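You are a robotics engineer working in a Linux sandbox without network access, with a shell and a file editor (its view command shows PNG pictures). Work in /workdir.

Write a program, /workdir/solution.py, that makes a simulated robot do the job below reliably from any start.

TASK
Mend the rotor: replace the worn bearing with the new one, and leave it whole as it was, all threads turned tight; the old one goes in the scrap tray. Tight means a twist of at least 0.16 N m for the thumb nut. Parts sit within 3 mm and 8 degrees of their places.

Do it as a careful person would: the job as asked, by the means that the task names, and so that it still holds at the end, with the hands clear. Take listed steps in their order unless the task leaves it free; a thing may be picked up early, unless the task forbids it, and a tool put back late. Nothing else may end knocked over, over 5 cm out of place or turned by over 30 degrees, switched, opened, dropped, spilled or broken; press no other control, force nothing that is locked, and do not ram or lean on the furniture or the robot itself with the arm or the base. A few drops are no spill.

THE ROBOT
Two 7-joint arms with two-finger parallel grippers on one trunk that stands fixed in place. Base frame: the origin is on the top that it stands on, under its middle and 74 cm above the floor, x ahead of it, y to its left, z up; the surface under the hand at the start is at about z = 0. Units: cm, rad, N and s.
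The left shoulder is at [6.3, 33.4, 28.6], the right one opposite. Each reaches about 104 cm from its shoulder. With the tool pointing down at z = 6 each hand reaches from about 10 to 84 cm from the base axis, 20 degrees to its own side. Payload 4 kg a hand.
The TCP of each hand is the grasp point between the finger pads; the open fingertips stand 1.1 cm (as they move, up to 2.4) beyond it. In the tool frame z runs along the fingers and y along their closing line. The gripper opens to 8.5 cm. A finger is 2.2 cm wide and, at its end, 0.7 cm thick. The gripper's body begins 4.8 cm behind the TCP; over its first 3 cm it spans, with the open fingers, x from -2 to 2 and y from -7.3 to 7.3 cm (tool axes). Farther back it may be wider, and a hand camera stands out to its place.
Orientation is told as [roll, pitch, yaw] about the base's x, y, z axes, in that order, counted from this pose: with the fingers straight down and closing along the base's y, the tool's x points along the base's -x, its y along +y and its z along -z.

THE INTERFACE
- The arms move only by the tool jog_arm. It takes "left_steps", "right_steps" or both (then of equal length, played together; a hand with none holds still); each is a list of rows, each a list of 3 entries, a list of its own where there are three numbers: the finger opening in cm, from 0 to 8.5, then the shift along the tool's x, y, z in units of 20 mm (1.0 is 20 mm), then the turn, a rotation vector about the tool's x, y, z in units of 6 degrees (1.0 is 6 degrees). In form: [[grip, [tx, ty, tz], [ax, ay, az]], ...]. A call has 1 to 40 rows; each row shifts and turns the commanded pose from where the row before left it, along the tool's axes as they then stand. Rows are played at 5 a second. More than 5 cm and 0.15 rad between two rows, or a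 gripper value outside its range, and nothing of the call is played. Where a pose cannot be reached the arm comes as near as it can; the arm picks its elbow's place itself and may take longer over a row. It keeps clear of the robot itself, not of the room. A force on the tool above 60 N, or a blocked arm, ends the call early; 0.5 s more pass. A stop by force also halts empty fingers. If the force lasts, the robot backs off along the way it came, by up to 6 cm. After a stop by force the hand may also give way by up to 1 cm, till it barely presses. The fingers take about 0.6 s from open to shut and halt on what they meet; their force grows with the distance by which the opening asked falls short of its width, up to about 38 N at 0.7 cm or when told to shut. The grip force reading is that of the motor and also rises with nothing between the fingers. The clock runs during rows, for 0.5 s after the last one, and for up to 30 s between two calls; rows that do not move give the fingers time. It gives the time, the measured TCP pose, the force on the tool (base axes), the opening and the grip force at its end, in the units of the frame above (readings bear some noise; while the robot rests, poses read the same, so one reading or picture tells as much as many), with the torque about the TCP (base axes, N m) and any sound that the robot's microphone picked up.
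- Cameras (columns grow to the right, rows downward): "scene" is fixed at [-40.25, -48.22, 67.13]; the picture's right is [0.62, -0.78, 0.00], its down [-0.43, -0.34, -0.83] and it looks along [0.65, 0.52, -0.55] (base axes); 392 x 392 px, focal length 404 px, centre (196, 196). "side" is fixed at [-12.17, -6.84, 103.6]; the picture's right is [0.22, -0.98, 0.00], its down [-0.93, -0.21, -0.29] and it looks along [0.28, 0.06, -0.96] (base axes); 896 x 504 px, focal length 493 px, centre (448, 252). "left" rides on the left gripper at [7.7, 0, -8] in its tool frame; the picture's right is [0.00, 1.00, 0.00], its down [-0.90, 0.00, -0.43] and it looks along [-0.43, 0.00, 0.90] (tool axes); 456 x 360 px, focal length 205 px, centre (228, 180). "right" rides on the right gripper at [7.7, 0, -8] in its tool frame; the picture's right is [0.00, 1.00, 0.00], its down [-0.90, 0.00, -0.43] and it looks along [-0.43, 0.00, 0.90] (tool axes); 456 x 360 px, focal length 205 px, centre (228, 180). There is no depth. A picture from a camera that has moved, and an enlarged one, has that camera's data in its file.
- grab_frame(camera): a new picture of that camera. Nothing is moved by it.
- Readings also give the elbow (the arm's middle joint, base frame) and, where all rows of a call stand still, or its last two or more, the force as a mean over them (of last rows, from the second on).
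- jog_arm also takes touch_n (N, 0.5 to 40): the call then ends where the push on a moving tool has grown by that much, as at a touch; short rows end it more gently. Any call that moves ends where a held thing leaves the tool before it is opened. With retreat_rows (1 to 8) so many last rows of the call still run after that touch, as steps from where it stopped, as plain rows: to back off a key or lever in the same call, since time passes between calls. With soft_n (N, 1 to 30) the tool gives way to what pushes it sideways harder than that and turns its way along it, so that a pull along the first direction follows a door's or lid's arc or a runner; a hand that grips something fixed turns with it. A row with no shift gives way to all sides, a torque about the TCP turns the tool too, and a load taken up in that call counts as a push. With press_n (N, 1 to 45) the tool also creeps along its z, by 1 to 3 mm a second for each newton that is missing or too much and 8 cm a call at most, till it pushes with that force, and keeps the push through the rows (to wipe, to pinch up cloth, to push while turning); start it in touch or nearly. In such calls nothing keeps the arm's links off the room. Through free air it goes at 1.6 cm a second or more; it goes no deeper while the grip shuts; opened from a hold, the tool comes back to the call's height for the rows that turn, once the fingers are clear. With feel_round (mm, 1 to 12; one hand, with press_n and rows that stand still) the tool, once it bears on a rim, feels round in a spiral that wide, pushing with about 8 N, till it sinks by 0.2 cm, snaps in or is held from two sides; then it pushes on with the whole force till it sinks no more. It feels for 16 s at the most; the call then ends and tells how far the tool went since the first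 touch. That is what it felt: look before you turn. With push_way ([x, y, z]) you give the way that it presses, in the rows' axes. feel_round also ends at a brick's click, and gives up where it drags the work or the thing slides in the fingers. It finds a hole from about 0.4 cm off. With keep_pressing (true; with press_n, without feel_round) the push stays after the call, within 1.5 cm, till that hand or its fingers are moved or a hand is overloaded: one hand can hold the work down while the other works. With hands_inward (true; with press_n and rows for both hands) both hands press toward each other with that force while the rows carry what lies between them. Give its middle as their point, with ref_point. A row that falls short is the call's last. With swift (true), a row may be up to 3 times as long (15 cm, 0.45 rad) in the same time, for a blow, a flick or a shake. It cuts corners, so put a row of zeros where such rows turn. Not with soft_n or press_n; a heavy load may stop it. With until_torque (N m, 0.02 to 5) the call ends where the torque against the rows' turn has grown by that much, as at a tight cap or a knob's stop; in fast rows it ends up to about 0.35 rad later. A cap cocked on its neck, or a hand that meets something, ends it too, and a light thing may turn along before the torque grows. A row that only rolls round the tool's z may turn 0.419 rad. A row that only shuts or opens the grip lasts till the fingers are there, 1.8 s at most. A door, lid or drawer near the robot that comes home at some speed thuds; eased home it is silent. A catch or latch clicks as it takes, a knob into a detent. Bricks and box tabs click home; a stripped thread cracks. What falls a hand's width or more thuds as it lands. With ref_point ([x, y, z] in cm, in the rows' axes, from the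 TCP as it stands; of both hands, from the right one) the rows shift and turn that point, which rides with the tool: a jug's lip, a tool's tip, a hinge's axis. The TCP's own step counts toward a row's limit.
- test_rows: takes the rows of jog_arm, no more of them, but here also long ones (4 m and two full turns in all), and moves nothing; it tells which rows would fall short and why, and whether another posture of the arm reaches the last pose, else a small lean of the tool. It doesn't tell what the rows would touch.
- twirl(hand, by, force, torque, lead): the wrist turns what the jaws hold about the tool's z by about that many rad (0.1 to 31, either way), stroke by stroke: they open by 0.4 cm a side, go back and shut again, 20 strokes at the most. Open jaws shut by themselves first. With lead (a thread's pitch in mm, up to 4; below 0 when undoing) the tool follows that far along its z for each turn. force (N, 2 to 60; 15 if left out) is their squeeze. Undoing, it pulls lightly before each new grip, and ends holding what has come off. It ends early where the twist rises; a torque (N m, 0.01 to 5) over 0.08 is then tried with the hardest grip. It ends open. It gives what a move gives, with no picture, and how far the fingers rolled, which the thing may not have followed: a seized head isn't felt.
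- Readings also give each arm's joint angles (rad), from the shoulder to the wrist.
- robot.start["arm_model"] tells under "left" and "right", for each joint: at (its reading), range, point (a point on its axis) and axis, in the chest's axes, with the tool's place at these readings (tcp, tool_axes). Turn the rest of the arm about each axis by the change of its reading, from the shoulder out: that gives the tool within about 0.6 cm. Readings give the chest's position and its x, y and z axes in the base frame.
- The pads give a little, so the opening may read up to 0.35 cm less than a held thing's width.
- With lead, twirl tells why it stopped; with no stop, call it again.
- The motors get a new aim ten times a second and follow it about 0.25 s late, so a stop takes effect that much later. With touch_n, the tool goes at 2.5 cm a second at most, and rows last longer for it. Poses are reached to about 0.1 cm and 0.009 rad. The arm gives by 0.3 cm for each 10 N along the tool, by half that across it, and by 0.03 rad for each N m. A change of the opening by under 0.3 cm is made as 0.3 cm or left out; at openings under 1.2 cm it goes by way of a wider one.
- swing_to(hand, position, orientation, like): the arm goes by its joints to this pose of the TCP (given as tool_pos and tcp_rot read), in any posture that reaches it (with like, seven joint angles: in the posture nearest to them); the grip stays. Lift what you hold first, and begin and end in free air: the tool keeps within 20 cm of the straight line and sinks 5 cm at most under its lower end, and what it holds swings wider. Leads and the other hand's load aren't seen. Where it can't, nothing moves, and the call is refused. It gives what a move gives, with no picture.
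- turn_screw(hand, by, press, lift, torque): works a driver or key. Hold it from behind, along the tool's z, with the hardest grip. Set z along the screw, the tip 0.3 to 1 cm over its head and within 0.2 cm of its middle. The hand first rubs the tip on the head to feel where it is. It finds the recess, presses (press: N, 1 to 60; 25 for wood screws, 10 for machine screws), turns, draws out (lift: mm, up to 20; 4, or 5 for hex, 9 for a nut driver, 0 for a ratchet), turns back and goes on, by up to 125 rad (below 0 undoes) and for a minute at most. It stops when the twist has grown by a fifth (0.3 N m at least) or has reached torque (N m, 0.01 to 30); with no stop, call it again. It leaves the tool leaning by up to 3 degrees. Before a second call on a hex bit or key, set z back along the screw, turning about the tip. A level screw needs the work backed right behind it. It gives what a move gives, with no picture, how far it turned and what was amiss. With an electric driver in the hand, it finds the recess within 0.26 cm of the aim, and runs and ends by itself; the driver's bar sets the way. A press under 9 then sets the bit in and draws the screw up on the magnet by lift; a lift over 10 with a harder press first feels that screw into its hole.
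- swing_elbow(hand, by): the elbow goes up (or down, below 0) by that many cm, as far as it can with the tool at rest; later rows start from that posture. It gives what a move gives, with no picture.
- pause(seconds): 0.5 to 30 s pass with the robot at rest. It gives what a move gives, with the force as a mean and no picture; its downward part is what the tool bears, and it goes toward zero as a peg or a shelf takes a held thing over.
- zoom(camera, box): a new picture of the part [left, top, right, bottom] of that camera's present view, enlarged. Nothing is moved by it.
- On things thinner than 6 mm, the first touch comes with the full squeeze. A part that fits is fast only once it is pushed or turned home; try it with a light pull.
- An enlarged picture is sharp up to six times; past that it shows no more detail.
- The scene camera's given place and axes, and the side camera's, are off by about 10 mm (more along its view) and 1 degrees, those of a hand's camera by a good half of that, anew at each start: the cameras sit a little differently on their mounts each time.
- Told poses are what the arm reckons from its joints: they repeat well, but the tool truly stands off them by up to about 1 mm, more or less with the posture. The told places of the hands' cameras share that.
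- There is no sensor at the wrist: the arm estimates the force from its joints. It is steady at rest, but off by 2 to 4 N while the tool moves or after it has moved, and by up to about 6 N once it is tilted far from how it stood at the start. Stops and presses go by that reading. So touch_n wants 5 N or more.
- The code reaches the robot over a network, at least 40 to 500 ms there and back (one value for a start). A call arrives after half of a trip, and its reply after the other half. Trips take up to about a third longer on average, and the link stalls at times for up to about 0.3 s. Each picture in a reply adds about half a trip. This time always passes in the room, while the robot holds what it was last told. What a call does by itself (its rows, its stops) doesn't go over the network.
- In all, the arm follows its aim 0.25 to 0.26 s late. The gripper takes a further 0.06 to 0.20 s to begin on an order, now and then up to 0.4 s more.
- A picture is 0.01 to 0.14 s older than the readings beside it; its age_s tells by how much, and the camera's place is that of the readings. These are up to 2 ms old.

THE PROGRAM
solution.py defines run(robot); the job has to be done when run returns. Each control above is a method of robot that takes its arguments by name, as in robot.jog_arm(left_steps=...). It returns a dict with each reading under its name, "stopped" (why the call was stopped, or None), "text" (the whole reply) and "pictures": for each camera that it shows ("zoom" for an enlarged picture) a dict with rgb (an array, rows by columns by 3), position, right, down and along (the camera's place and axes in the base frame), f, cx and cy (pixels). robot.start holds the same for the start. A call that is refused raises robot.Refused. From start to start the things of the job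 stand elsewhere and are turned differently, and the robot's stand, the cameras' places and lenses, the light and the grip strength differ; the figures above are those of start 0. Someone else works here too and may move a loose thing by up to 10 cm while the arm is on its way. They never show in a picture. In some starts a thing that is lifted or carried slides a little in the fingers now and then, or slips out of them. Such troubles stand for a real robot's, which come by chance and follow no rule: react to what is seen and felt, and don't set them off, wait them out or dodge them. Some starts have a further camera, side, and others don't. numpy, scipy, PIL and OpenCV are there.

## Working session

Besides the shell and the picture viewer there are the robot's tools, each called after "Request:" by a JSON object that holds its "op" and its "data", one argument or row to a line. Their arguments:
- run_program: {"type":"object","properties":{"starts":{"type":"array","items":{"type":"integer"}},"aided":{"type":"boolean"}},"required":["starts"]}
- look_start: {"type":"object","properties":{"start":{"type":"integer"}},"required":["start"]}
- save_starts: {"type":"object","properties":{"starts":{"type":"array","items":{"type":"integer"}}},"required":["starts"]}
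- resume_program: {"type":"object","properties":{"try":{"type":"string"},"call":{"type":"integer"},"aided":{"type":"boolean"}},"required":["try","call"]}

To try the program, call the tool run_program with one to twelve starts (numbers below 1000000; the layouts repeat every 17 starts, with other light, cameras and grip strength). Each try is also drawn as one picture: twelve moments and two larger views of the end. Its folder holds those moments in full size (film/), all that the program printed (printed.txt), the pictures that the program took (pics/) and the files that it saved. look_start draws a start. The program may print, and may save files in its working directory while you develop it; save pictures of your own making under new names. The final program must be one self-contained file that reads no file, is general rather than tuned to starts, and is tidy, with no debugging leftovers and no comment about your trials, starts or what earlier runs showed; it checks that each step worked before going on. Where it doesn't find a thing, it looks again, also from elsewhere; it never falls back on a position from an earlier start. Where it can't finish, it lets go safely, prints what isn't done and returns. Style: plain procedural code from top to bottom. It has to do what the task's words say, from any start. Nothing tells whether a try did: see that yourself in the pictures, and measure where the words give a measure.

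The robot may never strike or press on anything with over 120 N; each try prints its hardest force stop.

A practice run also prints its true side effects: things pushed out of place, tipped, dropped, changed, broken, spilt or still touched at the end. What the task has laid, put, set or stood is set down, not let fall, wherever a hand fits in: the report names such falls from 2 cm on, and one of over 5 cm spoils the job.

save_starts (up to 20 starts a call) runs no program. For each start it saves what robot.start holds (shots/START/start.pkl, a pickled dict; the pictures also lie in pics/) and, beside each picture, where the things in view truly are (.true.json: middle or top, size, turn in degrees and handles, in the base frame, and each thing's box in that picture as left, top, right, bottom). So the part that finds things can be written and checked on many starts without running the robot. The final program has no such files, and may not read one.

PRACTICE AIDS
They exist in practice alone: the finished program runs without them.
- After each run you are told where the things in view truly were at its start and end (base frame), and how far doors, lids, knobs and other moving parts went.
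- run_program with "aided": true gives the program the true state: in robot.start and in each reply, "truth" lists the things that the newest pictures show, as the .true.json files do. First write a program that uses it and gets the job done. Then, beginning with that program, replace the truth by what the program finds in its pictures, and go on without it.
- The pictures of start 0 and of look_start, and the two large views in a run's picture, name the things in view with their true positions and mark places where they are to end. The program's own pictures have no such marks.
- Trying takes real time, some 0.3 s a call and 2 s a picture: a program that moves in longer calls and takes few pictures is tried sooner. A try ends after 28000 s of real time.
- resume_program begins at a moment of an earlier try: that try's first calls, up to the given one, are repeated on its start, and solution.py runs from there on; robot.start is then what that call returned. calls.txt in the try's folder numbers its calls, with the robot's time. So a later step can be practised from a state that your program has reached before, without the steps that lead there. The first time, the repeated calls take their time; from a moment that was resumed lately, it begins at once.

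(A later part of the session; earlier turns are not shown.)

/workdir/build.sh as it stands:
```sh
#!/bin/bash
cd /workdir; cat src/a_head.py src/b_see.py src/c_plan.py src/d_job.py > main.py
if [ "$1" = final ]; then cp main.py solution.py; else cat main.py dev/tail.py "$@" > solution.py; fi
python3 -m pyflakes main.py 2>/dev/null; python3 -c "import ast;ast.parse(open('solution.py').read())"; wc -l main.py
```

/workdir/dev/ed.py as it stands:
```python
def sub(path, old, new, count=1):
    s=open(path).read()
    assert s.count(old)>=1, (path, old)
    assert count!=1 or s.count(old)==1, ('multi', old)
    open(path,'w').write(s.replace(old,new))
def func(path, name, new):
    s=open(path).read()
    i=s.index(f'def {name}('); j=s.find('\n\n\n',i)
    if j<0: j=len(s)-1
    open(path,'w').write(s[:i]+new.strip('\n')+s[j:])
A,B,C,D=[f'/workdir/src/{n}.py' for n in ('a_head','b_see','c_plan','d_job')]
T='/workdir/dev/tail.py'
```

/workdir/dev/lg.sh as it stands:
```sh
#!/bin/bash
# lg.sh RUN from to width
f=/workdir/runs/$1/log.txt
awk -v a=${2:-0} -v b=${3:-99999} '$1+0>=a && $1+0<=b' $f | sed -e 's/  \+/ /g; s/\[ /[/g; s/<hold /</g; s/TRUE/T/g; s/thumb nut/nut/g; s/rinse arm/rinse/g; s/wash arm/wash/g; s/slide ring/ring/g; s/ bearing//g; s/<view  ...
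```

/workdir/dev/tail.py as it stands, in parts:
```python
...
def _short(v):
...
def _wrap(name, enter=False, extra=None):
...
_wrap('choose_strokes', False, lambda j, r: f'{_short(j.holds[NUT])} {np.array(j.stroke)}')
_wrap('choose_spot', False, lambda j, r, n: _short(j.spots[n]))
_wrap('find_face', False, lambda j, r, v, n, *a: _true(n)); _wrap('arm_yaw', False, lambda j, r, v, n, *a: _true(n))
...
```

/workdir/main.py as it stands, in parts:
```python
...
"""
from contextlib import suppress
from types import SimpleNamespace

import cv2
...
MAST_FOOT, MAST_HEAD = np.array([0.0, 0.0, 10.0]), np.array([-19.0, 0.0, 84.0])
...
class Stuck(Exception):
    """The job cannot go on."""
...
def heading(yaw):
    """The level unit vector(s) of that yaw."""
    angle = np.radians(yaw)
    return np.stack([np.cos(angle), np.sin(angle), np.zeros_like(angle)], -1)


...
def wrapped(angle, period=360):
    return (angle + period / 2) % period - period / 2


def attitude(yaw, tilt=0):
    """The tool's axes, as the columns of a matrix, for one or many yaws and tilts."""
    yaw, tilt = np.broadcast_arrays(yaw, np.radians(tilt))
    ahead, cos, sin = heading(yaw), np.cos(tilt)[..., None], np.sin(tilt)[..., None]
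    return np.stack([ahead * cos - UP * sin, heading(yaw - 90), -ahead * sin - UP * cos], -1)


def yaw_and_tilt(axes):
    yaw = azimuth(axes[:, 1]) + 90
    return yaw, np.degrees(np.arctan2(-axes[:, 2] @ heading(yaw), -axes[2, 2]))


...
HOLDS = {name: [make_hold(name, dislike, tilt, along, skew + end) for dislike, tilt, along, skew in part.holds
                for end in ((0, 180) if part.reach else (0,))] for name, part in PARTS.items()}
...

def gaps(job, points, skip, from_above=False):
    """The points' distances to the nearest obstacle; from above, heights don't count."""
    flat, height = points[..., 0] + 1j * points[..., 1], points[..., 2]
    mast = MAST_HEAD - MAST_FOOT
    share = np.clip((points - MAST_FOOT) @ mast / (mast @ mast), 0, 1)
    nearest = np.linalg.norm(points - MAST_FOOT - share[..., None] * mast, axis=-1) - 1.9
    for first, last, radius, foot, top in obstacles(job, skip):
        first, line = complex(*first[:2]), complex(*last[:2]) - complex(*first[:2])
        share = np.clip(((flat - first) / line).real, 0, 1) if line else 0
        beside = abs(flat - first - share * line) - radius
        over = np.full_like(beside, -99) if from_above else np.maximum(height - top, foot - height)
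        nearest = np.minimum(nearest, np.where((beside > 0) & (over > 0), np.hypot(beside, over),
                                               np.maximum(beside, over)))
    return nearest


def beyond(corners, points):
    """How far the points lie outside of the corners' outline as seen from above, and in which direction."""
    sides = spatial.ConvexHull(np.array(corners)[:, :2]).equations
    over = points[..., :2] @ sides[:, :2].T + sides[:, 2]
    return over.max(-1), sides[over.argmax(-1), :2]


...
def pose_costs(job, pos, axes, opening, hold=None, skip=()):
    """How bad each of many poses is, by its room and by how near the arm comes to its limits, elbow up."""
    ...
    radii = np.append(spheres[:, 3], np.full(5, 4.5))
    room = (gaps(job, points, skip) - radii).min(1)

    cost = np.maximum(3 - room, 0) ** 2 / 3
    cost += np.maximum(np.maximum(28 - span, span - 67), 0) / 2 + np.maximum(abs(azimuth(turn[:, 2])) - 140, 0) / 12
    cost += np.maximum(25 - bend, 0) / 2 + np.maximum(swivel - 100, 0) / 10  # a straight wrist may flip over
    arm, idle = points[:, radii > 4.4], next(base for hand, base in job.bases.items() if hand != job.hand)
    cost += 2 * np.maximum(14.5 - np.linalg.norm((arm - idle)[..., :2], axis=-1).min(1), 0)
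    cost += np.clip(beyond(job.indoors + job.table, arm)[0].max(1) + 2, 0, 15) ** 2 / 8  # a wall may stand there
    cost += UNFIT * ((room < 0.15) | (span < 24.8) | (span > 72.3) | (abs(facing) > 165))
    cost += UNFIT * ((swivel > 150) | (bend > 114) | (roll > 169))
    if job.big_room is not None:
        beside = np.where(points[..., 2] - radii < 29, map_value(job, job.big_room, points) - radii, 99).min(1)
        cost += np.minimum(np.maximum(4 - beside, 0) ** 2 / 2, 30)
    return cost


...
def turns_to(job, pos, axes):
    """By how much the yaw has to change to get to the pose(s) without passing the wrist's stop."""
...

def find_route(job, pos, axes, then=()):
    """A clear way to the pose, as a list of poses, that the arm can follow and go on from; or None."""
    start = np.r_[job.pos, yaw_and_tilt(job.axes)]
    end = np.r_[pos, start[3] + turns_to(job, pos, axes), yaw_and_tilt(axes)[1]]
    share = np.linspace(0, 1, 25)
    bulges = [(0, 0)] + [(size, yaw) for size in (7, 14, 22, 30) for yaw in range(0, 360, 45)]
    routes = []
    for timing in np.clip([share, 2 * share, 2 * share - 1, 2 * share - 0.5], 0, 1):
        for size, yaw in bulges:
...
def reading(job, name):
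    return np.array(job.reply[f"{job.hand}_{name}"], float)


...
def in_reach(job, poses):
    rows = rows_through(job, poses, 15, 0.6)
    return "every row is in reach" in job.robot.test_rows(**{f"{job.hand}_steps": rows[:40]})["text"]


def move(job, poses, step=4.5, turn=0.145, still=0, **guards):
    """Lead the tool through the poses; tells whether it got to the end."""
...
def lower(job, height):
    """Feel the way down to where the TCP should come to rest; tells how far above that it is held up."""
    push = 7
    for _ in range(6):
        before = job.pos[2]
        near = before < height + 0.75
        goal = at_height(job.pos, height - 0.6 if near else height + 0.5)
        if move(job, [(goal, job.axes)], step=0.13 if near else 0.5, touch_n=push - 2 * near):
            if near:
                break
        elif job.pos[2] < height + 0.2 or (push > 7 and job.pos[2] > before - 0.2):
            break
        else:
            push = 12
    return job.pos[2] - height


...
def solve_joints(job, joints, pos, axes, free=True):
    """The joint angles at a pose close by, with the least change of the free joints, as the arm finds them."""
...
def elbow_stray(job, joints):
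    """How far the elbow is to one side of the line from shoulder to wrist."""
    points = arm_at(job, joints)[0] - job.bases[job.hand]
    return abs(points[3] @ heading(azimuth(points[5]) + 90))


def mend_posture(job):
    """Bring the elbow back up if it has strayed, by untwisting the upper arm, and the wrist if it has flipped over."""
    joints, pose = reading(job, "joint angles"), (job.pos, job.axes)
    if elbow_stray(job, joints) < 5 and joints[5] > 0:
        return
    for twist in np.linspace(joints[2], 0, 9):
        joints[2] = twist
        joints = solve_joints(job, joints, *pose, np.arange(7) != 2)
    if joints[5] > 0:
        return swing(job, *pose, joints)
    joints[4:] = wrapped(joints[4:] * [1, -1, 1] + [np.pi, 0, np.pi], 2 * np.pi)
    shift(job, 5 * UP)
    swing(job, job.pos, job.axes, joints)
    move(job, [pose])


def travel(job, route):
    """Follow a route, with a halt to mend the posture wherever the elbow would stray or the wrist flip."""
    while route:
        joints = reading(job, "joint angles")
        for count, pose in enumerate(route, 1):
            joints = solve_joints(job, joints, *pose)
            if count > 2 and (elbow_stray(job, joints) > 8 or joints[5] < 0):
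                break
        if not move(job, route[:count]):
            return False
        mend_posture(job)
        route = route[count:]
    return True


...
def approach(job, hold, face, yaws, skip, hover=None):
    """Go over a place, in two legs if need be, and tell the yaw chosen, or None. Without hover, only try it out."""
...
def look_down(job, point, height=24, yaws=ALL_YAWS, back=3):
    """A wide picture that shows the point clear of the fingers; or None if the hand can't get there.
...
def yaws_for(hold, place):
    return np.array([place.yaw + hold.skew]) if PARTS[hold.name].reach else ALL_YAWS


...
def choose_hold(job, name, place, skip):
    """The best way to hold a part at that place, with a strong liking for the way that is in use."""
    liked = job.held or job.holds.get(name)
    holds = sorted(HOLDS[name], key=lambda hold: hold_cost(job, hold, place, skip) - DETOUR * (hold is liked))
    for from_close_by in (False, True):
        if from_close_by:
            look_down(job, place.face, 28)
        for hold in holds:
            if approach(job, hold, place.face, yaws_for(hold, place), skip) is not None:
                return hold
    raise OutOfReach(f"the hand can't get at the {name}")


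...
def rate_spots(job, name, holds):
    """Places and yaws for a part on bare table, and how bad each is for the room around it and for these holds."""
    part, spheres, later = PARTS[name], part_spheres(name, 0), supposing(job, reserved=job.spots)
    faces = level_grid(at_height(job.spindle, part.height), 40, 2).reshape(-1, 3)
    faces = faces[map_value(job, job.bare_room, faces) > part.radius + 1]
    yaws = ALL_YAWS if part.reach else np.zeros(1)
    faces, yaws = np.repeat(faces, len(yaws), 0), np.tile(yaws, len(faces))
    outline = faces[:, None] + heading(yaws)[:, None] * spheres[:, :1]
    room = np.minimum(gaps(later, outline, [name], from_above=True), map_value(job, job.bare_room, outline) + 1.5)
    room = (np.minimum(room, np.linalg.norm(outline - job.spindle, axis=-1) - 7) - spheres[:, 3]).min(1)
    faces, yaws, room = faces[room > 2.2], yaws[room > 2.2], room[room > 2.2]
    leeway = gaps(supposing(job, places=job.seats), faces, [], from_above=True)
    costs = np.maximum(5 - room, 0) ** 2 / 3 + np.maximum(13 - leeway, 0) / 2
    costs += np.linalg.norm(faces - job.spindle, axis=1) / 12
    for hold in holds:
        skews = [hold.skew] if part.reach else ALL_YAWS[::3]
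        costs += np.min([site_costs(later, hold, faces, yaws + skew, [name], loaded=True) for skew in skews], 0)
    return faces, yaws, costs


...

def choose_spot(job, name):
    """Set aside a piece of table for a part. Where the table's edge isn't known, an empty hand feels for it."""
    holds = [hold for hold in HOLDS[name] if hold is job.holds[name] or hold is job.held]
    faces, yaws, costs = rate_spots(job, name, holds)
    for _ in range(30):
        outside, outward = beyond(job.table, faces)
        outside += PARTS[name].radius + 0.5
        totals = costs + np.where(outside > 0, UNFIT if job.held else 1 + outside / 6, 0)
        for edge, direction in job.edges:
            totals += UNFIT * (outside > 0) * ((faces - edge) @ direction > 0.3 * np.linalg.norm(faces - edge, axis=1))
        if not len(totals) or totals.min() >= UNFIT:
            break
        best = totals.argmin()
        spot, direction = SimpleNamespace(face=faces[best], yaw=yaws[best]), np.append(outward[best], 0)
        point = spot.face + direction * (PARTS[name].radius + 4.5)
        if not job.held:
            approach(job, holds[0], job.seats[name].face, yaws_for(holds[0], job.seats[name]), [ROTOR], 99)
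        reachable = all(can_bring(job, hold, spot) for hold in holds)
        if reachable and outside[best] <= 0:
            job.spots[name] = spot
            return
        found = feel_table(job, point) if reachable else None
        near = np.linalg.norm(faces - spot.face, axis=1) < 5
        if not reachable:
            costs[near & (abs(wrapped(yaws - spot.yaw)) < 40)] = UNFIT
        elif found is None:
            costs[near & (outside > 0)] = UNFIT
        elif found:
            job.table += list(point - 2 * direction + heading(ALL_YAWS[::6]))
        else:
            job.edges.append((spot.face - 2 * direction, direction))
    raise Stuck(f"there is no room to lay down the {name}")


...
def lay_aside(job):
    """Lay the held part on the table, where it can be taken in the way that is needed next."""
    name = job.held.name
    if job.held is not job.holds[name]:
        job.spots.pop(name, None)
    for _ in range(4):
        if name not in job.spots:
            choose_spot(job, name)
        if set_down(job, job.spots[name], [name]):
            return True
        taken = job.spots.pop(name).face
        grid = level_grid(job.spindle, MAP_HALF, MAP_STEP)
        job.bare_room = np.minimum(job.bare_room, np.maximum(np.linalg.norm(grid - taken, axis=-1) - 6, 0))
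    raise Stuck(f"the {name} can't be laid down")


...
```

```bash
cd /workdir; dev/lg.sh 016_start20 740 1100 240 | grep -v 'end ' | head -120
```

```text
 755.6 #463 elbow [14.91, 24.3, 68.78] -> [10.69, 22.8, 69.1] dp [-0. 0.03 -0.04] dt 11.2 [0.83 0.31 -0.45 2.02 2.5 -0.26 -2.1 ] [1.19 0.27 0. 2.03 -1. 0.37 1.37] []
 760.4 #466 approach(<spacer t-40 a0 s0>, [10.37 -24.93 9.3 ], all, [rotor], 3.20) -> 240.00 q=[0.97 0.65 -0.35 1.9 -1.12 0.35 1.91]
 764.7 #469 grip(<spacer t-40 a0 s0>) -> True p=[10.75 -24.21 10.38] F=[1.4 -0.5 0] M=[-0.37 -0.05 0.06] w=2.61 g=38.4 T [10.4, -24.8, 8.3] yaw -46.0
 766.9 #470 lay_aside()
 775.7 #473 elbow [8.5, 0.2, 54.81] -> [18.08, 4.8, 57.41] dp [0. 0.07 -0.04] dt 4.1 [1.51 0.89 0.69 1.24 -0.77 0.51 0.3 ] [1.18 0.82 0.01 1.22 0.31 0.44 -0.46] []
 782.2 #475 elbow [3.32, 4.6, 59.49] -> [12.0, 6.99, 61.09] dp [0. 0.03 0.03] dt 3.2 [1.69 0.74 0.57 1.5 0.38 0.65 -1.32] [1.36 0.69 0.01 1.49 0.87 0.82 -1.66] []
 784.4 #477 approach(<spacer t-40 a0 s0>, [34.37 -20.93 2], all, [spacer], 3.30) -> 345.00 q=[1.52 0.86 0.19 1.7 1.1 0.56 -2.1 ]
 788.9 #479 lower(3.13) -> -0.08 p=[33.48 -20.8 3.05] F=[1.1 -0.6 0.9] M=[0.33 0.43 0.39] w=2.61 g=38.9 T [34.2, -20.8, 1.1] yaw 60.0 tilt 3
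 790.0 #480 let_go() Mz=0.51 spacer: T [34.2, -20.8, 1.0] yaw 60.0
 791.9 #481 carry(wash, lay_aside)
 791.9 #481 take(wash)
 791.9 #481 pick(wash)
 791.9 #482 approach(<wash t-18 a3.6 s0>, [10.37 -24.93 7.3 ], [-45.5], [rotor]) -> -45.50 q=[1.43 0.62 0.05 1.62 0.9 0.79 -1.75]
 791.9 #482 choose_hold(wash, <place [10.37 -24.93 7.3 ] -45.5>, [rotor]) -> <wash t-18 a3.6 s0> 
 797.2 #485 elbow [8.9, 10.99, 64.32] -> [4.41, 11.6, 64.79] dp [-0.03 -0.05 0.04] dt 1.8 [1.46 0.56 -0.33 1.56 0.55 0.92 -1.25] [1.67 0.53 -0.01 1.57 0.32 0.87 -1.07] []
 798.3 #486 approach(<wash t-18 a3.6 s0>, [10.37 -24.93 7.3 ], [-45.5], [rotor], 3.20) -> -45.50 q=[1.7 0.65 0.03 1.67 0.37 0.64 -1.16]
 798.3 #487 arm_yaw([<view left>], wash, [10.37 -24.93 7.3 ], -45.50, 12) -> -45.00 T [10.5, -24.9, 6.0] yaw -45.0
 803.2 #490 grip(<wash t-18 a3.6 s0>) -> True p=[7.53 -22.08 7.7 ] F=[0.6 -0.5 0.2] M=[0.07 0.24 0.15] w=3.36 g=38.6 T [10.5, -24.9, 6.0] yaw -45.0
 805.5 #491 lay_aside()
 809.1 #493 !! jog_arm ['the left upper arm leant on something, up to 28 N']
 813.6 #494 elbow [26.6, 28.62, 65.01] -> [10.58, 24.4, 69.5] dp [-0.03 0.04 -0.01] dt 4.5 [0.26 0.54 -1.28 2.03 0.4 0.78 0.66] [1.14 0.23 -0.01 2.05 -0.41 0.79 1.49] ['the left upper arm leant on something, up to 36 N']
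 818.5 #496 elbow [5.19, 3.38, 58.39] -> [1.49, 4.19, 58.92] dp [-0.02 -0.03 -0.02] dt 1.6 [1.62 0.79 -0.33 1.13 -0.04 1.4 2.06] [1.75 0.77 -0.07 1.13 -0.22 1.42 2.18] ['hardest press of base, trunk or arm so far: 35 N']
 819.9 #497 approach(<wash t-18 a3.6 s0>, [-15.63 -14.93 2.6 ], [135.], [wash], 3.30) -> 135.00 q=[1.74 0.92 -0.08 1.29 -0.23 1.12 2.26]
 824.0 #499 lower(3.01) -> -0.03 p=[-12.84 -17.79 2.98] F=[0.2 0.2 -2.3] M=[-0.26 -0.15 0.27] w=3.36 g=38.5 T [-15.7, -14.8, 1.3] yaw 135.0
 825.1 #500 let_go() Mz=0.16 wash: T [-15.7, -14.8, 1.3] yaw 135.0
 827.3 #501 carry(worn, scrap)
 827.3 #501 take(worn)
 827.3 #501 pick(worn)
 827.3 #502 approach(<worn t-40 a0 s0>, [10.37 -24.93 4.7 ], all, [rotor]) -> 240.00 q=[1.73 0.76 -0.1 1.14 -0.2 1.41 2.17]
 827.3 #502 choose_hold(worn, <place [10.37 -24.93 4.7 ] 0.0>, [rotor]) -> <worn t-40 a0 s0> 
 833.0 #505 approach(<worn t-40 a0 s0>, [10.37 -24.93 4.7 ], all, [rotor], 3.20) -> 240.00 q=[1.16 0.71 -0.08 1.93 -1.54 0.47 2.3 ]
 837.5 #508 grip(<worn t-40 a0 s0>) -> True p=[10.77 -24.28 6.03] F=[1.2 -0.7 1.6] M=[-0.19 -0.06 -0.19] w=4.05 g=38.0 T [10.5, -24.9, 4.1] yaw -45.0
 840.2 #509 scrap()
 840.2 #509 locate(scrap tray, [[16.9 -9.91 2.6 ]])
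 846.4 #512 elbow [8.12, 1.4, 56.3] -> [16.39, 4.89, 58.21] dp [-0.01 -0.05 -0] dt 3.3 [1.52 0.84 0.6 1.24 -0.89 0.57 0.64] [1.24 0.79 0.01 1.22 -0.07 0.43 0.09] ['hardest press of base, trunk or arm so far: 35 N']
 851.4 #514 elbow [2.8, 6.1, 60.82] -> [11.39, 8.4, 62.32] dp [0.01 0.03 0.01] dt 3.3 [1.71 0.69 0.59 1.5 -0.03 0.43 -0.55] [1.38 0.64 0.01 1.48 0.74 0.53 -1.15] ['hardest press of base, trunk or arm so far: 35 N']
 855.1 #517 tray_outline([16.9 -9.91 2.6 ]) -> <place [16.7 -9.91 2.6 ] 177.0> T [16.9, -10.1, 1.3] yaw 177.0
 855.1 #518 approach(<worn t-40 a0 s0>, [16.7 -9.91 1.6 ], all, []) -> 0.00 q=[2.11 0.04 -0.02 2.35 0.99 0.85 -2.06]
 855.1 #518 choose_hold(worn, <place [16.7 -9.91 1.6 ] 0.0>, []) -> <worn t-40 a0 s0> 
 860.1 #521 approach(<worn t-40 a0 s0>, [16.7 -9.91 1.6 ], all, [], 3.30) -> 0.00 q=[1.74 0.8 -0.09 1.88 0.98 0.95 -2.59]
 864.4 #523 lower(2.93) -> -0.03 p=[15.91 -9.94 2.9 ] F=[1. 0.4 0.8] M=[0.16 0.36 0.43] w=4.05 g=38.5 T [16.8, -9.8, 1.1] yaw 75.0
 865.5 #524 let_go() Mz=0.41 worn: T [16.8, -9.6, 1.0] yaw 75.0
 867.6 #525 locate(scrap tray, [[16.7 -9.94 1.57]])
 870.9 #529 tray_outline([16.7 -9.94 1.57]) -> <place [16.9 -9.74 2.6 ] 177.0> T [16.9, -9.9, 1.3] yaw 177.0
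 870.9 #529 find_face(worn, [16.9 -9.74 1.6 ], 5) -> [16.77 -9.68 1.6 ] T [16.8, -9.6, 1.0] yaw 75.0
 870.9 #529 carry(new, mount)
 870.9 #529 take(new)
 870.9 #529 pick(new)
 870.9 #530 approach(<new t-40 a0 s0>, [33.09 -32.84 1.2 ], all, [new]) -> 330.00 q=[1.12 0.39 -0.38 1.62 0.16 1.16 -1.54]
 870.9 #530 choose_hold(new, <place [33.09 -32.84 1.2 ] 0.0>, [new]) -> <new t-40 a0 s0> 
 876.2 #533 approach(<new t-40 a0 s0>, [33.09 -32.84 1.2 ], all, [new], 3.20) -> 330.00 q=[1.43 0.97 0.05 1.41 1.08 0.55 -1.79]
 876.2 #534 find_face(new, [33.09 -32.84 1.2 ], 1.50) -> [33.05 -32.77 1.2 ] T [33.1, -32.7, 0.6] yaw -63.0
 881.1 #537 grip(<new t-40 a0 s0>) -> True p=[32.35 -32.36 2.57] F=[1. -1.8 3] M=[0.27 0.44 0.45] w=4.2 g=38.6 T [33.2, -32.7, 0.6] yaw -63.0
 883.4 #538 mount()
 883.4 #539 approach(<new t-40 a0 s0>, [10.37 -24.93 4.7 ], all, [rotor]) -> 240.00 q=[1.36 0.76 -0.08 1.34 0.9 0.77 -1.47]
 883.4 #539 choose_hold(new, <place [10.37 -24.93 4.7 ] 0.0>, [rotor]) -> <new t-40 a0 s0> 
 890.0 #542 elbow [30.1, 8.98, 53.41] -> [19.51, 5.19, 57.09] dp [-0.01 0.02 -0.03] dt 4.3 [0.81 0.95 -0.74 1.19 1.02 0.59 -0.58] [1.14 0.83 -0.01 1.21 -0.07 0.41 0.11] ['hardest press of base, trunk or arm so far: 35 N']
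 894.4 #544 elbow [30.01, 8.72, 53.2] -> [23.3, 5.19, 54.99] dp [-0.01 -0. 0.05] dt 2.7 [0.81 0.95 -0.52 1.04 -0.05 0.67 0.77] [1.03 0.89 0.02 1.06 -0.69 0.75 1.12] ['hardest press of base, trunk or arm so far: 35 N']
 900.1 #546 elbow [18.32, 15.4, 64.81] -> [14.48, 14.41, 65.39] dp [0.04 0.03 -0.04] dt 2.4 [0.99 0.54 -0.34 1.84 -0.87 0.45 1.59] [1.17 0.51 -0.06 1.85 -1.07 0.56 1.75] ['hardest press of base, trunk or arm so far: 35 N']
 901.0 #547 approach(<new t-40 a0 s0>, [10.37 -24.93 4.7 ], all, [rotor], 99) -> 240.00 q=[1.17 0.51 -0.06 1.85 -1.07 0.56 1.75]
 901.0 #548 find_face(new, [10.4 -24.91 18.14], 1.00) -> [10.32 -24.96 18.14] T [10.4, -24.9, 17.5] yaw -152.0
 902.7 #549 centre_over_spindle(all) -> True p=[10.75 -24.16 17.21] F=[1.6 -0.1 1.6] M=[-0.11 -0.08 -0.04] w=4.2 g=38.9 T [10.4, -24.9, 15.3] yaw -152.0
 902.7 #549 slide_on([10.37 -24.93 4.7 ], 0.60)
 910.1 #551 lower(6.03) -> 0.03 p=[10.83 -24.16 6.06] F=[1.1 -0.3 1.7] M=[-0.28 -0.06 0] w=4.2 g=38.6 T [10.5, -24.8, 4.1] yaw -152.0
 911.3 #552 let_go() Mz=0.03 new: T [10.5, -24.8, 4.1] yaw -153.0
 913.0 #553 carry(wash, mount)
 913.0 #553 take(wash)
 913.0 #553 pick(wash)
 913.0 #554 approach(<wash t-18 a3.6 s0>, [-15.68 -14.96 2.58], [135.06], [wash]) -> 135.06 q=[1.16 0.51 -0.07 1.85 -1.06 0.56 1.74]
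 913.0 #554 choose_hold(wash, <place [-15.68 -14.96 2.58] 135.1>, [wash]) -> <wash t-18 a3.6 s0> 
 918.6 #557 approach(<wash t-18 a3.6 s0>, [-15.68 -14.96 2.58], [135.06], [wash], 3.20) -> 135.06 q=[1.68 0.93 -0.2 1.27 -0.12 1.12 2.18]
 918.6 #558 find_face(wash, [-15.68 -14.96 2.6 ], 1.50) -> [-15.78 -14.91 2.6 ] T [-15.7, -14.8, 1.3] yaw 135.0
 918.6 #559 arm_yaw([<view left>], wash, [-15.78 -14.91 2.6 ], 135.06, 12) -> 134.56 T [-15.7, -14.8, 1.3] yaw 135.0
 924.6 #562 grip(<wash t-18 a3.6 s0>) -> True p=[-12.95 -17.71 2.97] F=[0.1 -0.1 -0.1] M=[-0.17 0.03 0.16] w=3.36 g=38.5 T [-15.7, -14.8, 1.3] yaw 135.0
 926.5 #563 mount()
 926.5 #563 approach(<wash t-18 a3.6 s0>, [10.37 -24.93 7.3 ], [-45.5], [rotor]) q=[1.67 0.78 -0.23 1.13 -0.11 1.4 2.12]
 926.5 #564 approach(<wash t15 a-3.6 s180>, [10.37 -24.93 7.3 ], [134.5], [rotor]) -> 134.50 q=[1.67 0.78 -0.23 1.13 -0.11 1.4 2.12]
 926.5 #564 choose_hold(wash, <place [10.37 -24.93 7.3 ] -45.5>, [rotor]) -> <wash t15 a-3.6 s180> 
 926.5 #564 centre_over_spindle([-45.5]) -> False p=[-12.84 -17.72 19.43] F=[1.3 0.7 -3.6] M=[-0.39 0.14 0.18] w=3.36 g=39.0 T [-15.6, -14.9, 17.7] yaw 135.0
 926.5 #564 approach(<wash t-18 a3.6 s0>, [10.37 -24.93 7.3 ], [-45.5], [rotor]) q=[1.67 0.78 -0.23 1.13 -0.11 1.4 2.12]
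 926.5 #565 approach(<wash t15 a-3.6 s180>, [10.37 -24.93 7.3 ], [134.5], [rotor]) -> 134.50 q=[1.67 0.78 -0.23 1.13 -0.11 1.4 2.12]
 926.5 #565 choose_hold(wash, <place [10.37 -24.93 7.3 ] -45.5>, [rotor]) -> <wash t15 a-3.6 s180> 
 926.5 #565 lay_aside()
 926.5 #566 approach(<wash t-18 a3.6 s0>, [-15.63 -14.93 2.6 ], [135.], [wash]) -> 135.00 q=[1.67 0.78 -0.23 1.13 -0.11 1.4 2.12]
 926.5 #567 approach(<wash t15 a-3.6 s180>, [-15.63 -14.93 2.6 ], [315.], [wash]) -> 315.00 q=[1.67 0.78 -0.23 1.13 -0.11 1.4 2.12]
 926.5 #567 choose_spot(wash) <place [-15.63 -14.93 2.6 ] 135.0>
 931.5 #570 approach(<wash t-18 a3.6 s0>, [-15.63 -14.93 2.6 ], [135.], [wash], 3.30) -> 135.00 q=[1.66 0.93 -0.22 1.28 -0.11 1.11 2.18]
 935.9 #572 lower(3.01) -> -0.05 p=[-12.79 -17.77 2.96] F=[0.7 -0.6 -3] M=[-0.11 0.04 0.17] w=3.36 g=39.0 T [-15.5, -14.9, 1.3] yaw 135.0
 937.0 #573 let_go() Mz=0.17 wash: T [-15.6, -14.9, 1.3] yaw 135.0
 939.1 #574 take(wash)
 939.1 #574 pick(wash)
 939.1 #575 approach(<wash t15 a-3.6 s180>, [-15.62 -14.92 2.57], [314.83], [wash]) -> 314.83 q=[1.67 0.77 -0.22 1.14 -0.13 1.4 2.12]
 939.1 #575 choose_hold(wash, <place [-15.62 -14.92 2.57] 134.8>, [wash]) -> <wash t15 a-3.6 s180> 
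 946.9 #578 approach(<wash t15 a-3.6 s180>, [-15.62 -14.92 2.57], [314.83], [wash], 3.20) -> 314.83 q=[1.77 0.9 -0.05 1.32 -0.21 1.07 -0.9 ]
 946.9 #579 find_face(wash, [-15.62 -14.92 2.6 ], 1.50) -> [-15.76 -14.79 2.6 ] T [-15.6, -14.9, 1.3] yaw 135.0
 946.9 #580 arm_yaw([<view left>], wash, [-15.76 -14.79 2.6 ], 134.83, 12) -> 134.83 T [-15.6, -14.9, 1.3] yaw 135.0
 952.8 #583 grip(<wash t15 a-3.6 s180>) -> True p=[-12.98 -17.6 2.98] F=[0.8 -0.7 0.8] M=[0.21 0.13 0.15] w=3.36 g=38.7 T [-15.6, -14.9, 1.3] yaw 135.0
 954.9 #584 mount()
 954.9 #585 approach(<wash t15 a-3.6 s180>, [10.37 -24.93 7.3 ], [134.5], [rotor]) -> 134.50 q=[1.78 0.73 -0.05 1.18 -0.19 1.37 -0.98]
 954.9 #585 choose_hold(wash, <place [10.37 -24.93 7.3 ] -45.5>, [rotor]) -> <wash t15 a-3.6 s180> 
 959.1 #587 !! jog_arm ['stopped in row 14 (left hand): the arm was blocked; ']
 961.1 #589 !! jog_arm ['heard: thud', 'stopped in row 5 (left hand): the held thing left the tool; ']
 961.1 #589 find_again()
 962.6 #590 locate(wash, [[3.07 -11.29 21.09]], 23.08)
 966.0 #593 elbow [11.01, 18.2, 67.71] -> [7.09, 18.41, 67.99] dp [0.03 -0.01 0.04] dt 1.9 [1.28 0.39 -0.41 1.64 0.17 1.15 1.01] [1.53 0.36 -0.05 1.64 0.02 1.14 1.15] ['hardest press of base, trunk or arm so far: 35 N']
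 966.9 #595 find_face(wash, [3.07 -11.29 2.6 ], 13) -> [-3.52 -9.14 2.6 ] T [-3.5, -9.2, 1.3] yaw 121.0
 966.9 #595 arm_yaw([<view left>], wash, [-3.52 -9.14 2.6 ], 23.08) -> -59.42 T [-3.5, -9.2, 1.3] yaw 121.0
 966.9 #595 take(wash)
 966.9 #595 pick(wash)
 966.9 #596 approach(<wash t0 a3.8 s180>, [-3.52 -9.14 2.6 ], [120.58], [wash]) -> 120.58 q=[1.53 0.36 -0.05 1.64 0.02 1.14 1.15]
 966.9 #596 choose_hold(wash, <place [-3.52 -9.14 2.6 ] -59.4>, [wash]) -> <wash t0 a3.8 s180> 
 972.7 #599 elbow [9.0, 13.31, 65.6] -> [4.49, 14.11, 66.09] dp [0.01 0.05 0] dt 1.7 [1.45 0.5 -0.43 1.63 0.23 1.06 2.24] [1.68 0.47 -0.08 1.63 0.04 1.05 2.4 ] ['hardest press of base, trunk or arm so far: 35 N']
 974.3 #600 approach(<wash t0 a3.8 s180>, [-3.52 -9.14 2.6 ], [120.58], [wash], 3.20) -> 120.58 q=[1.7 0.68 -0.06 1.78 0.06 0.68 2.39]
 974.3 #601 find_face(wash, [-3.52 -9.14 2.6 ], 1.50) -> [-3.53 -9.25 2.6 ] T [-3.5, -9.2, 1.3] yaw 121.0
 974.3 #602 arm_yaw([<view left>], wash, [-3.53 -9.25 2.6 ], -59.42, 12) -> -59.42 T [-3.5, -9.2, 1.3] yaw 121.0
 979.6 #605 grip(<wash t0 a3.8 s180>) -> True p=[-1.57 -12.55 2.77] F=[1.8 -2. 1.1] M=[0.11 0.24 -0.01] w=3.33 g=39.2 T [-3.4, -9.2, 1.3] yaw 121.0
 981.8 #606 mount()
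 981.8 #607 approach(<wash t15 a-3.6 s180>, [10.37 -24.93 7.3 ], [134.5], [rotor]) -> 134.50 q=[1.68 0.47 -0.08 1.63 0.04 1.04 2.42]
 981.8 #607 choose_hold(wash, <place [10.37 -24.93 7.3 ] -45.5>, [rotor]) -> <wash t15 a-3.6 s180> 
 981.8 #607 centre_over_spindle([134.5]) -> False p=[-1.52 -12.5 19.49] F=[0. 0.2 -2.3] M=[-0.28 -0.05 0.21] w=3.33 g=38.7 T [-3.4, -9.2, 18.0] yaw 121.0
```

```bash
cd /workdir; cat > /tmp/e1.py <<'E'
import sys; sys.path.insert(0,'/workdir/dev')
from ed import *
func(C,'find_route','''def candidate_routes(start, end):
    """Ways between two states (x, y, z, yaw, tilt) that bulge out, turn early or late and may stand the hand upright.

    Each is a list of states, two to a row.
    """
    share = np.linspace(0, 1, 25)
    midway = np.minimum(1.3 * np.sin(np.pi * share), 1)
    bulges = [(0, 0)] + [(size, yaw) for size in (7, 14, 22, 30) for yaw in range(0, 360, 45)]
    timings = np.clip([share, 2 * share, 2 * share - 1, 2 * share - 0.5], 0, 1)
    for (size, yaw), timing, upright in product(bulges, timings, range(1 + (abs(start[4] + end[4]) > 30))):
        progress = np.clip(0.5 + (share - 0.5) * (1 + size / 45), 0, 1)
        route = start + (end - start) * np.column_stack([progress, progress, share, timing, timing])
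        route[:, :3] += size * heading(yaw) * midway[:, None]
        route[:, 4] *= 1 - 0.75 * upright * midway
        steps = np.diff(route, axis=0)
        rows = np.maximum(np.linalg.norm(steps[:, :3], axis=1) / 4, np.linalg.norm(steps[:, 3:], axis=1) / 7.8)
        rows = np.r_[0, np.cumsum(rows + 1e-6)]
        marks = np.linspace(0, rows[-1], 2 * int(rows[-1]) + 3)
        yield np.column_stack([np.interp(marks, rows, column) for column in route.T])


def find_route(job, pos, axes, then=()):
    """A clear way to the pose, as a list of poses, that the arm can follow and go on from; or None."""
    start = np.r_[job.pos, yaw_and_tilt(job.axes)]
    end = np.r_[pos, start[3] + turns_to(job, pos, axes), yaw_and_tilt(axes)[1]]
    ranked = []
    for route in candidate_routes(start, end):
        if len(ranked) > 2 and 0.04 * len(route) > ranked[2][0]:
            continue
        costs = pose_costs(job, route[:, :3], attitude(route[:, 3], route[:, 4]), job.held.width if job.held else 5.5,
                           job.held)
        costs -= np.linspace(costs[0], costs[-1], len(costs)).min()
        worst = costs.max() - costs[[0, -1]].max()
        overhang = max(beyond(job.table, route)[0].max(), 0) if job.held else 0
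        if worst < 20:
            ranked.append((worst + 2 * np.maximum(costs, 0).mean() + 0.2 * overhang + 0.04 * len(route), route))
            ranked.sort(key=lambda entry: entry[0])
    for _, route in ranked[:3]:
        poses = [(state[:3], attitude(*state[3:])) for state in route[2::2]]
        if in_reach(job, poses[::-3][::-1] + list(then)):
            return poses
    return None
''')
sub(A,'from contextlib import suppress\n','from contextlib import suppress\nfrom itertools import product\n')
sub(C,'''def gaps(job, points, skip, from_above=False):
    """The points' distances to the nearest obstacle; from above, heights don't count."""
    flat, height = points[..., 0] + 1j * points[..., 1], points[..., 2]
    mast = MAST_HEAD - MAST_FOOT
    share = np.clip((points - MAST_FOOT) @ mast / (mast @ mast), 0, 1)
    nearest = np.linalg.norm(points - MAST_FOOT - share[..., None] * mast, axis=-1) - 1.9
''','''def mast_gaps(points):
    mast = MAST_HEAD - MAST_FOOT
    share = np.clip((points - MAST_FOOT) @ mast / (mast @ mast), 0, 1)
    return np.linalg.norm(points - MAST_FOOT - share[..., None] * mast, axis=-1) - 1.9


def gaps(job, points, skip, from_above=False):
    """The points' distances to the nearest obstacle; from above, heights don't count."""
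    flat, height, nearest = points[..., 0] + 1j * points[..., 1], points[..., 2], mast_gaps(points)
''')
sub(C,'''    cost += np.clip(beyond(job.indoors''','''    cost += np.maximum(12 - mast_gaps(arm[:, 2:]).min(1), 0)  # the elbow would swing out to dodge the mast
    cost += np.clip(beyond(job.indoors''')
sub(C,'''    if elbow_stray(job, joints) < 5 and joints[5] > 0:
        return
''','''    if elbow_stray(job, joints) < 5 and joints[5] > 0:
        return
''')
func(C,'travel','''def travel(job, route):
    """Follow a route, with a halt to mend the posture now and then, and where the elbow would stray or the wrist flip."""
    while route:
        joints = before = reading(job, "joint angles")
        for count, pose in enumerate(route[:10], 1):
            joints = solve_joints(job, joints, *pose)
            if count > 2 and (elbow_stray(job, joints) > 8 or joints[5] < 0 < before[5]):
                break
        if not move(job, route[:count]):
            return False
        mend_posture(job)
        route = route[count:]
    return True
''')
sub(C,'''            push = 12
    return job.pos[2] - height''','''            push = 12
    return reading(job, "tool_pos")[2] - height''')
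sub(D,'''    for from_close_by in (False, True):
        if from_close_by:
            look_down(job, place.face, 28)
        for hold in holds:
            if approach(job, hold, place.face, yaws_for(hold, place), skip) is not None:
                return hold
''','''    for attempt, hold in enumerate(holds[:1] + holds):
        if attempt == 1:
            look_down(job, place.face, 28)
        if approach(job, hold, place.face, yaws_for(hold, place), skip) is not None:
            return hold
''')
sub(D,'''    costs += np.linalg.norm(faces - job.spindle, axis=1) / 12
''','''    costs += np.linalg.norm(faces - job.spindle, axis=1) / 12 + abs(wrapped(yaws - job.seats[name].yaw)) / 75
''')
sub(D,'''def choose_spot(job, name):
    """Set aside a piece of table for a part. Where the table's edge isn't known, an empty hand feels for it."""
    holds = [hold for hold in HOLDS[name] if hold is job.holds[name] or hold is job.held]
''','''def choose_spot(job, *holds):
    """Set aside a piece of table where a part can be held in these ways; tells whether there is one.

    Where the table's edge isn't known, an empty hand feels for it.
    """
    name = holds[0].name
''')
sub(D,'''            job.spots[name] = spot
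            return
''','''            job.spots[name] = spot
            return True
''')
sub(D,'''    raise Stuck(f"there is no room to lay down the {name}")
''','''    return False
''')
sub(D,'''        choose_spot(job, name)


# ---------------------------------------------------------------- handling''','''        if not choose_spot(job, job.holds[name]):
            raise Stuck(f"there is no room to lay down the {name}")


# ---------------------------------------------------------------- handling''')
sub(D,'''    """Lay the held part on the table, where it can be taken in the way that is needed next."""
    name = job.held.name
    if job.held is not job.holds[name]:
        job.spots.pop(name, None)
    for _ in range(4):
        if name not in job.spots:
            choose_spot(job, name)
''','''    """Lay the held part on the table, if possible where it can be taken in the way that is needed next."""
    name = job.held.name
    regrip = job.held is not job.holds[name]
    if regrip:
        job.spots.pop(name, None)
    for _ in range(4):
        if not (name in job.spots or regrip and choose_spot(job, job.held, job.holds[name]) or choose_spot(job, job.held)):
            break
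''')
sub(T,"_wrap('choose_spot', False, lambda j, r, n: _short(j.spots[n]))","_wrap('choose_spot', False, lambda j, r, h, *a: _short(j.spots.get(h.name)))")
E
python3 /tmp/e1.py; ./build.sh; cat dev/mock.py | head -150
```

```text
1449 main.py
"""Runs the program against a fake robot (kinematics only) with the pictures of an earlier run."""
import sys, pickle, glob, os; sys.path.insert(0,'/workdir'); os.makedirs('/workdir/runs/mock_'+sys.argv[1].split('_')[1],exist_ok=True); os.chdir('/workdir/runs/mock_'+sys.argv[1].split('_')[1])
import numpy as np
from types import SimpleNamespace
from scipy.spatial.transform import Rotation
import solution as m
run=sys.argv[1]; n=int(run.split('start')[1]); n=n if os.path.exists(f'/workdir/shots/{n}') else n%17
old=SimpleNamespace(**pickle.load(open(glob.glob(f'/workdir/runs/{run}')[0]+'/job.pkl','rb')))
st=pickle.load(open(f'/workdir/shots/{n}/start.pkl','rb'))
stat=SimpleNamespace(out=(-99,0),swings=0,flip=0,limit=0,stray=0,swdev=0,rej=0,n=0)
FREE=[True]
class R:
    class Refused(Exception): pass
    def __init__(s):
        s.start=st; s.r={k:v for k,v in st.items()}; s.r['stopped']=None; s.r['text']=''; s.r['clock']=0; s.turn=0; s.w=8.5
    def pose(s,h): return np.array(s.r[h+'_tool_pos'],float), Rotation.from_euler('xyz',s.r[h+'_tcp_rot']).as_matrix()@m.attitude(180)
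    def put(s,h,p,A,q):
        j=m._S.job; s.r=dict(s.r); s.r[h+'_tool_pos']=p.tolist(); s.r[h+'_tcp_rot']=Rotation.from_matrix(A@m.attitude(180).T).as_euler('xyz').tolist()
        s.r[h+'_joint angles']=list(q); s.r[h+'_elbow']=m.arm_at(j,q)[0][3].round(1).tolist()
    def play(s,h,rows,real):
        p,A=s.pose(h); j=m.supposing(m._S.job,hand=h); q=np.array(s.r[h+'_joint angles']); rg=np.array(st['arm_model'][h]['range']); bad=False
        for g,t,a in rows:
            k=int(max(np.linalg.norm(t)*2/4,np.linalg.norm(a)*6/10))+1; p0,A0=p,A
            for f in np.arange(1,k+1)/k:
                p=p0+A0@np.array(t)*2*f; A=A0@Rotation.from_rotvec(np.radians(np.array(a)*6*f)).as_matrix()
                q=m.solve_joints(j,q,p,A,FREE[0]); bad|=bool(((q<rg[:,0]-0.05)|(q>rg[:,1]+0.05)).any()); q=np.clip(q,rg[:,0]-.3,rg[:,1]+.3)
                if real and j.bare_room is not None:
                    P=m.arm_at(j,q)[0]; o=m.beyond(j.indoors+j.table,P[[3,5]])[0].max()+5
                    if o>stat.out[0]: stat.out=(round(o,1),round(s.r['clock']),P[[3,5],:2].round().tolist())
                    stat.stray=max(stat.stray,round(m.elbow_stray(j,q))); stat.flip+=q[5]<0; stat.n+=1
        return p,A,q,bad
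    def jog_arm(s,left_steps=None,right_steps=None,**k):
        h='left' if left_steps else 'right'; s.r=dict(s.r,stopped=None)
        rows=left_steps or right_steps; assert len(rows)<=40
        for g,t,a in rows:
            assert np.linalg.norm(t)*2<=5 and 0<=g<=8.5
            assert np.radians(np.linalg.norm(a)*6)<=(0.15 if np.hypot(*a[:2])>1e-3 else 0.419),a
        p,A,q,bad=s.play(h,rows,True); stat.limit+=bad
        if bad: m._log('LIMIT',q)
        if k.get('touch_n')==5 and (p-old.spindle)@m.heading({3:225,12:135,6:0,9:0,16:0}.get(n%17,180))<17.8: p[2]+=0.6; s.r['stopped']='touch'
        s.put(h,p,A,q); s.r[h+'_width']=g if g else s.w; s.r['clock']+=0.5+0.2*len(rows)
        s.r[h+'_moment']=[0,0,0.3 if g==0 else 0]; s.r[h+'_grasp_force']=30
        return s.r
    def test_rows(s,left_steps=None,right_steps=None):
        bad=s.play('left' if left_steps else 'right',left_steps or right_steps,False)[3]; stat.rej+=bad
        return {'text':'(joint at its end)' if bad else 'every row is in reach'}
    def swing_to(s,hand,position,orientation,like):
        j=m._S.job; p,A=np.array(position),Rotation.from_euler('xyz',orientation).as_matrix()@m.attitude(180); q=np.array(like); q0=np.array(s.r[hand+'_joint angles']); rg=np.array(st['arm_model'][hand]['range'])
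        for _ in range(3): q=m.solve_joints(j,q,p,A)
        if ((q<rg[:,0])|(q>rg[:,1])).any(): m._log('SWING OUT OF RANGE',q0,q); raise s.Refused('range')
        if j.bare_room is not None: stat.swdev=max(stat.swdev,round(np.linalg.norm(m.arm_at(j,(q+q0)/2)[0][7]-p),1))
        P=np.array([m.arm_at(j,q0+(q-q0)*f)[0][7] for f in np.linspace(0,1,9)])-p
        if j.bare_room is not None and np.linalg.norm(P,axis=1).max()>2.5: m._log('DEV',P[np.linalg.norm(P,axis=1).argmax()].round(1),'dip',P[:,2].min().round(1),'at',p.round(),j.held and j.held.name,q0,q)
        stat.swings+=1; s.put(hand,p,A,q); s.r['clock']+=2; return s.r
    def grab_frame(s,camera): return {'pictures':st['pictures'],'text':''}
    def zoom(s,camera,box): return {'pictures':{'zoom':st['pictures'][camera]},'text':''}
rob=R()
_g=m.grip
def grip(job,hold): rob.w=hold.width; return _g(job,hold)
m.grip=grip
m.find_face=lambda job,view,name,guess,search: guess
m.arm_yaw=lambda job,views,name,face,guess=None,span=0: old.seats[name].yaw if guess is None else guess
m.tray_outline=lambda job,view,guess: old.places[m.TRAY]
def sight(job,s,search): s.append(0); job.spindle=old.spindle
m.sight_nut=sight
_u=m.update_map
def um(job):
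    t=m.supposing(job,overviews=old.overviews,mount_fault=old.mount_fault); _u(t); job.big_room,job.bare_room=t.big_room,t.bare_room; job.mount_fault=old.mount_fault; m._dump(t)
m.update_map=um
_b=m.best_spots
m.best_spots=lambda job,views,name: [m.at_height(old.truth[name].get('centre',old.truth[name].get('top')),1.2)] if name!=m.NUT else [old.spindle]
cnt=[0]
def free(job): cnt[0]+=1; return cnt[0]==10
m.nut_is_free=free
_hc=m.hand_cost
m.hand_cost=lambda job,hand: _hc(job,hand)-1000*(hand==old.hand)
_pl=m.plan
def pl(job):
    _pl(job); os.system('cp job.pkl plan.pkl')
m.plan=pl
if len(sys.argv)>2: exec(open(sys.argv[2]).read())
m.run(rob)
m._dump(m._S.job)
print(str(vars(stat)).replace('np.float64','').replace('np.int64',''))
```

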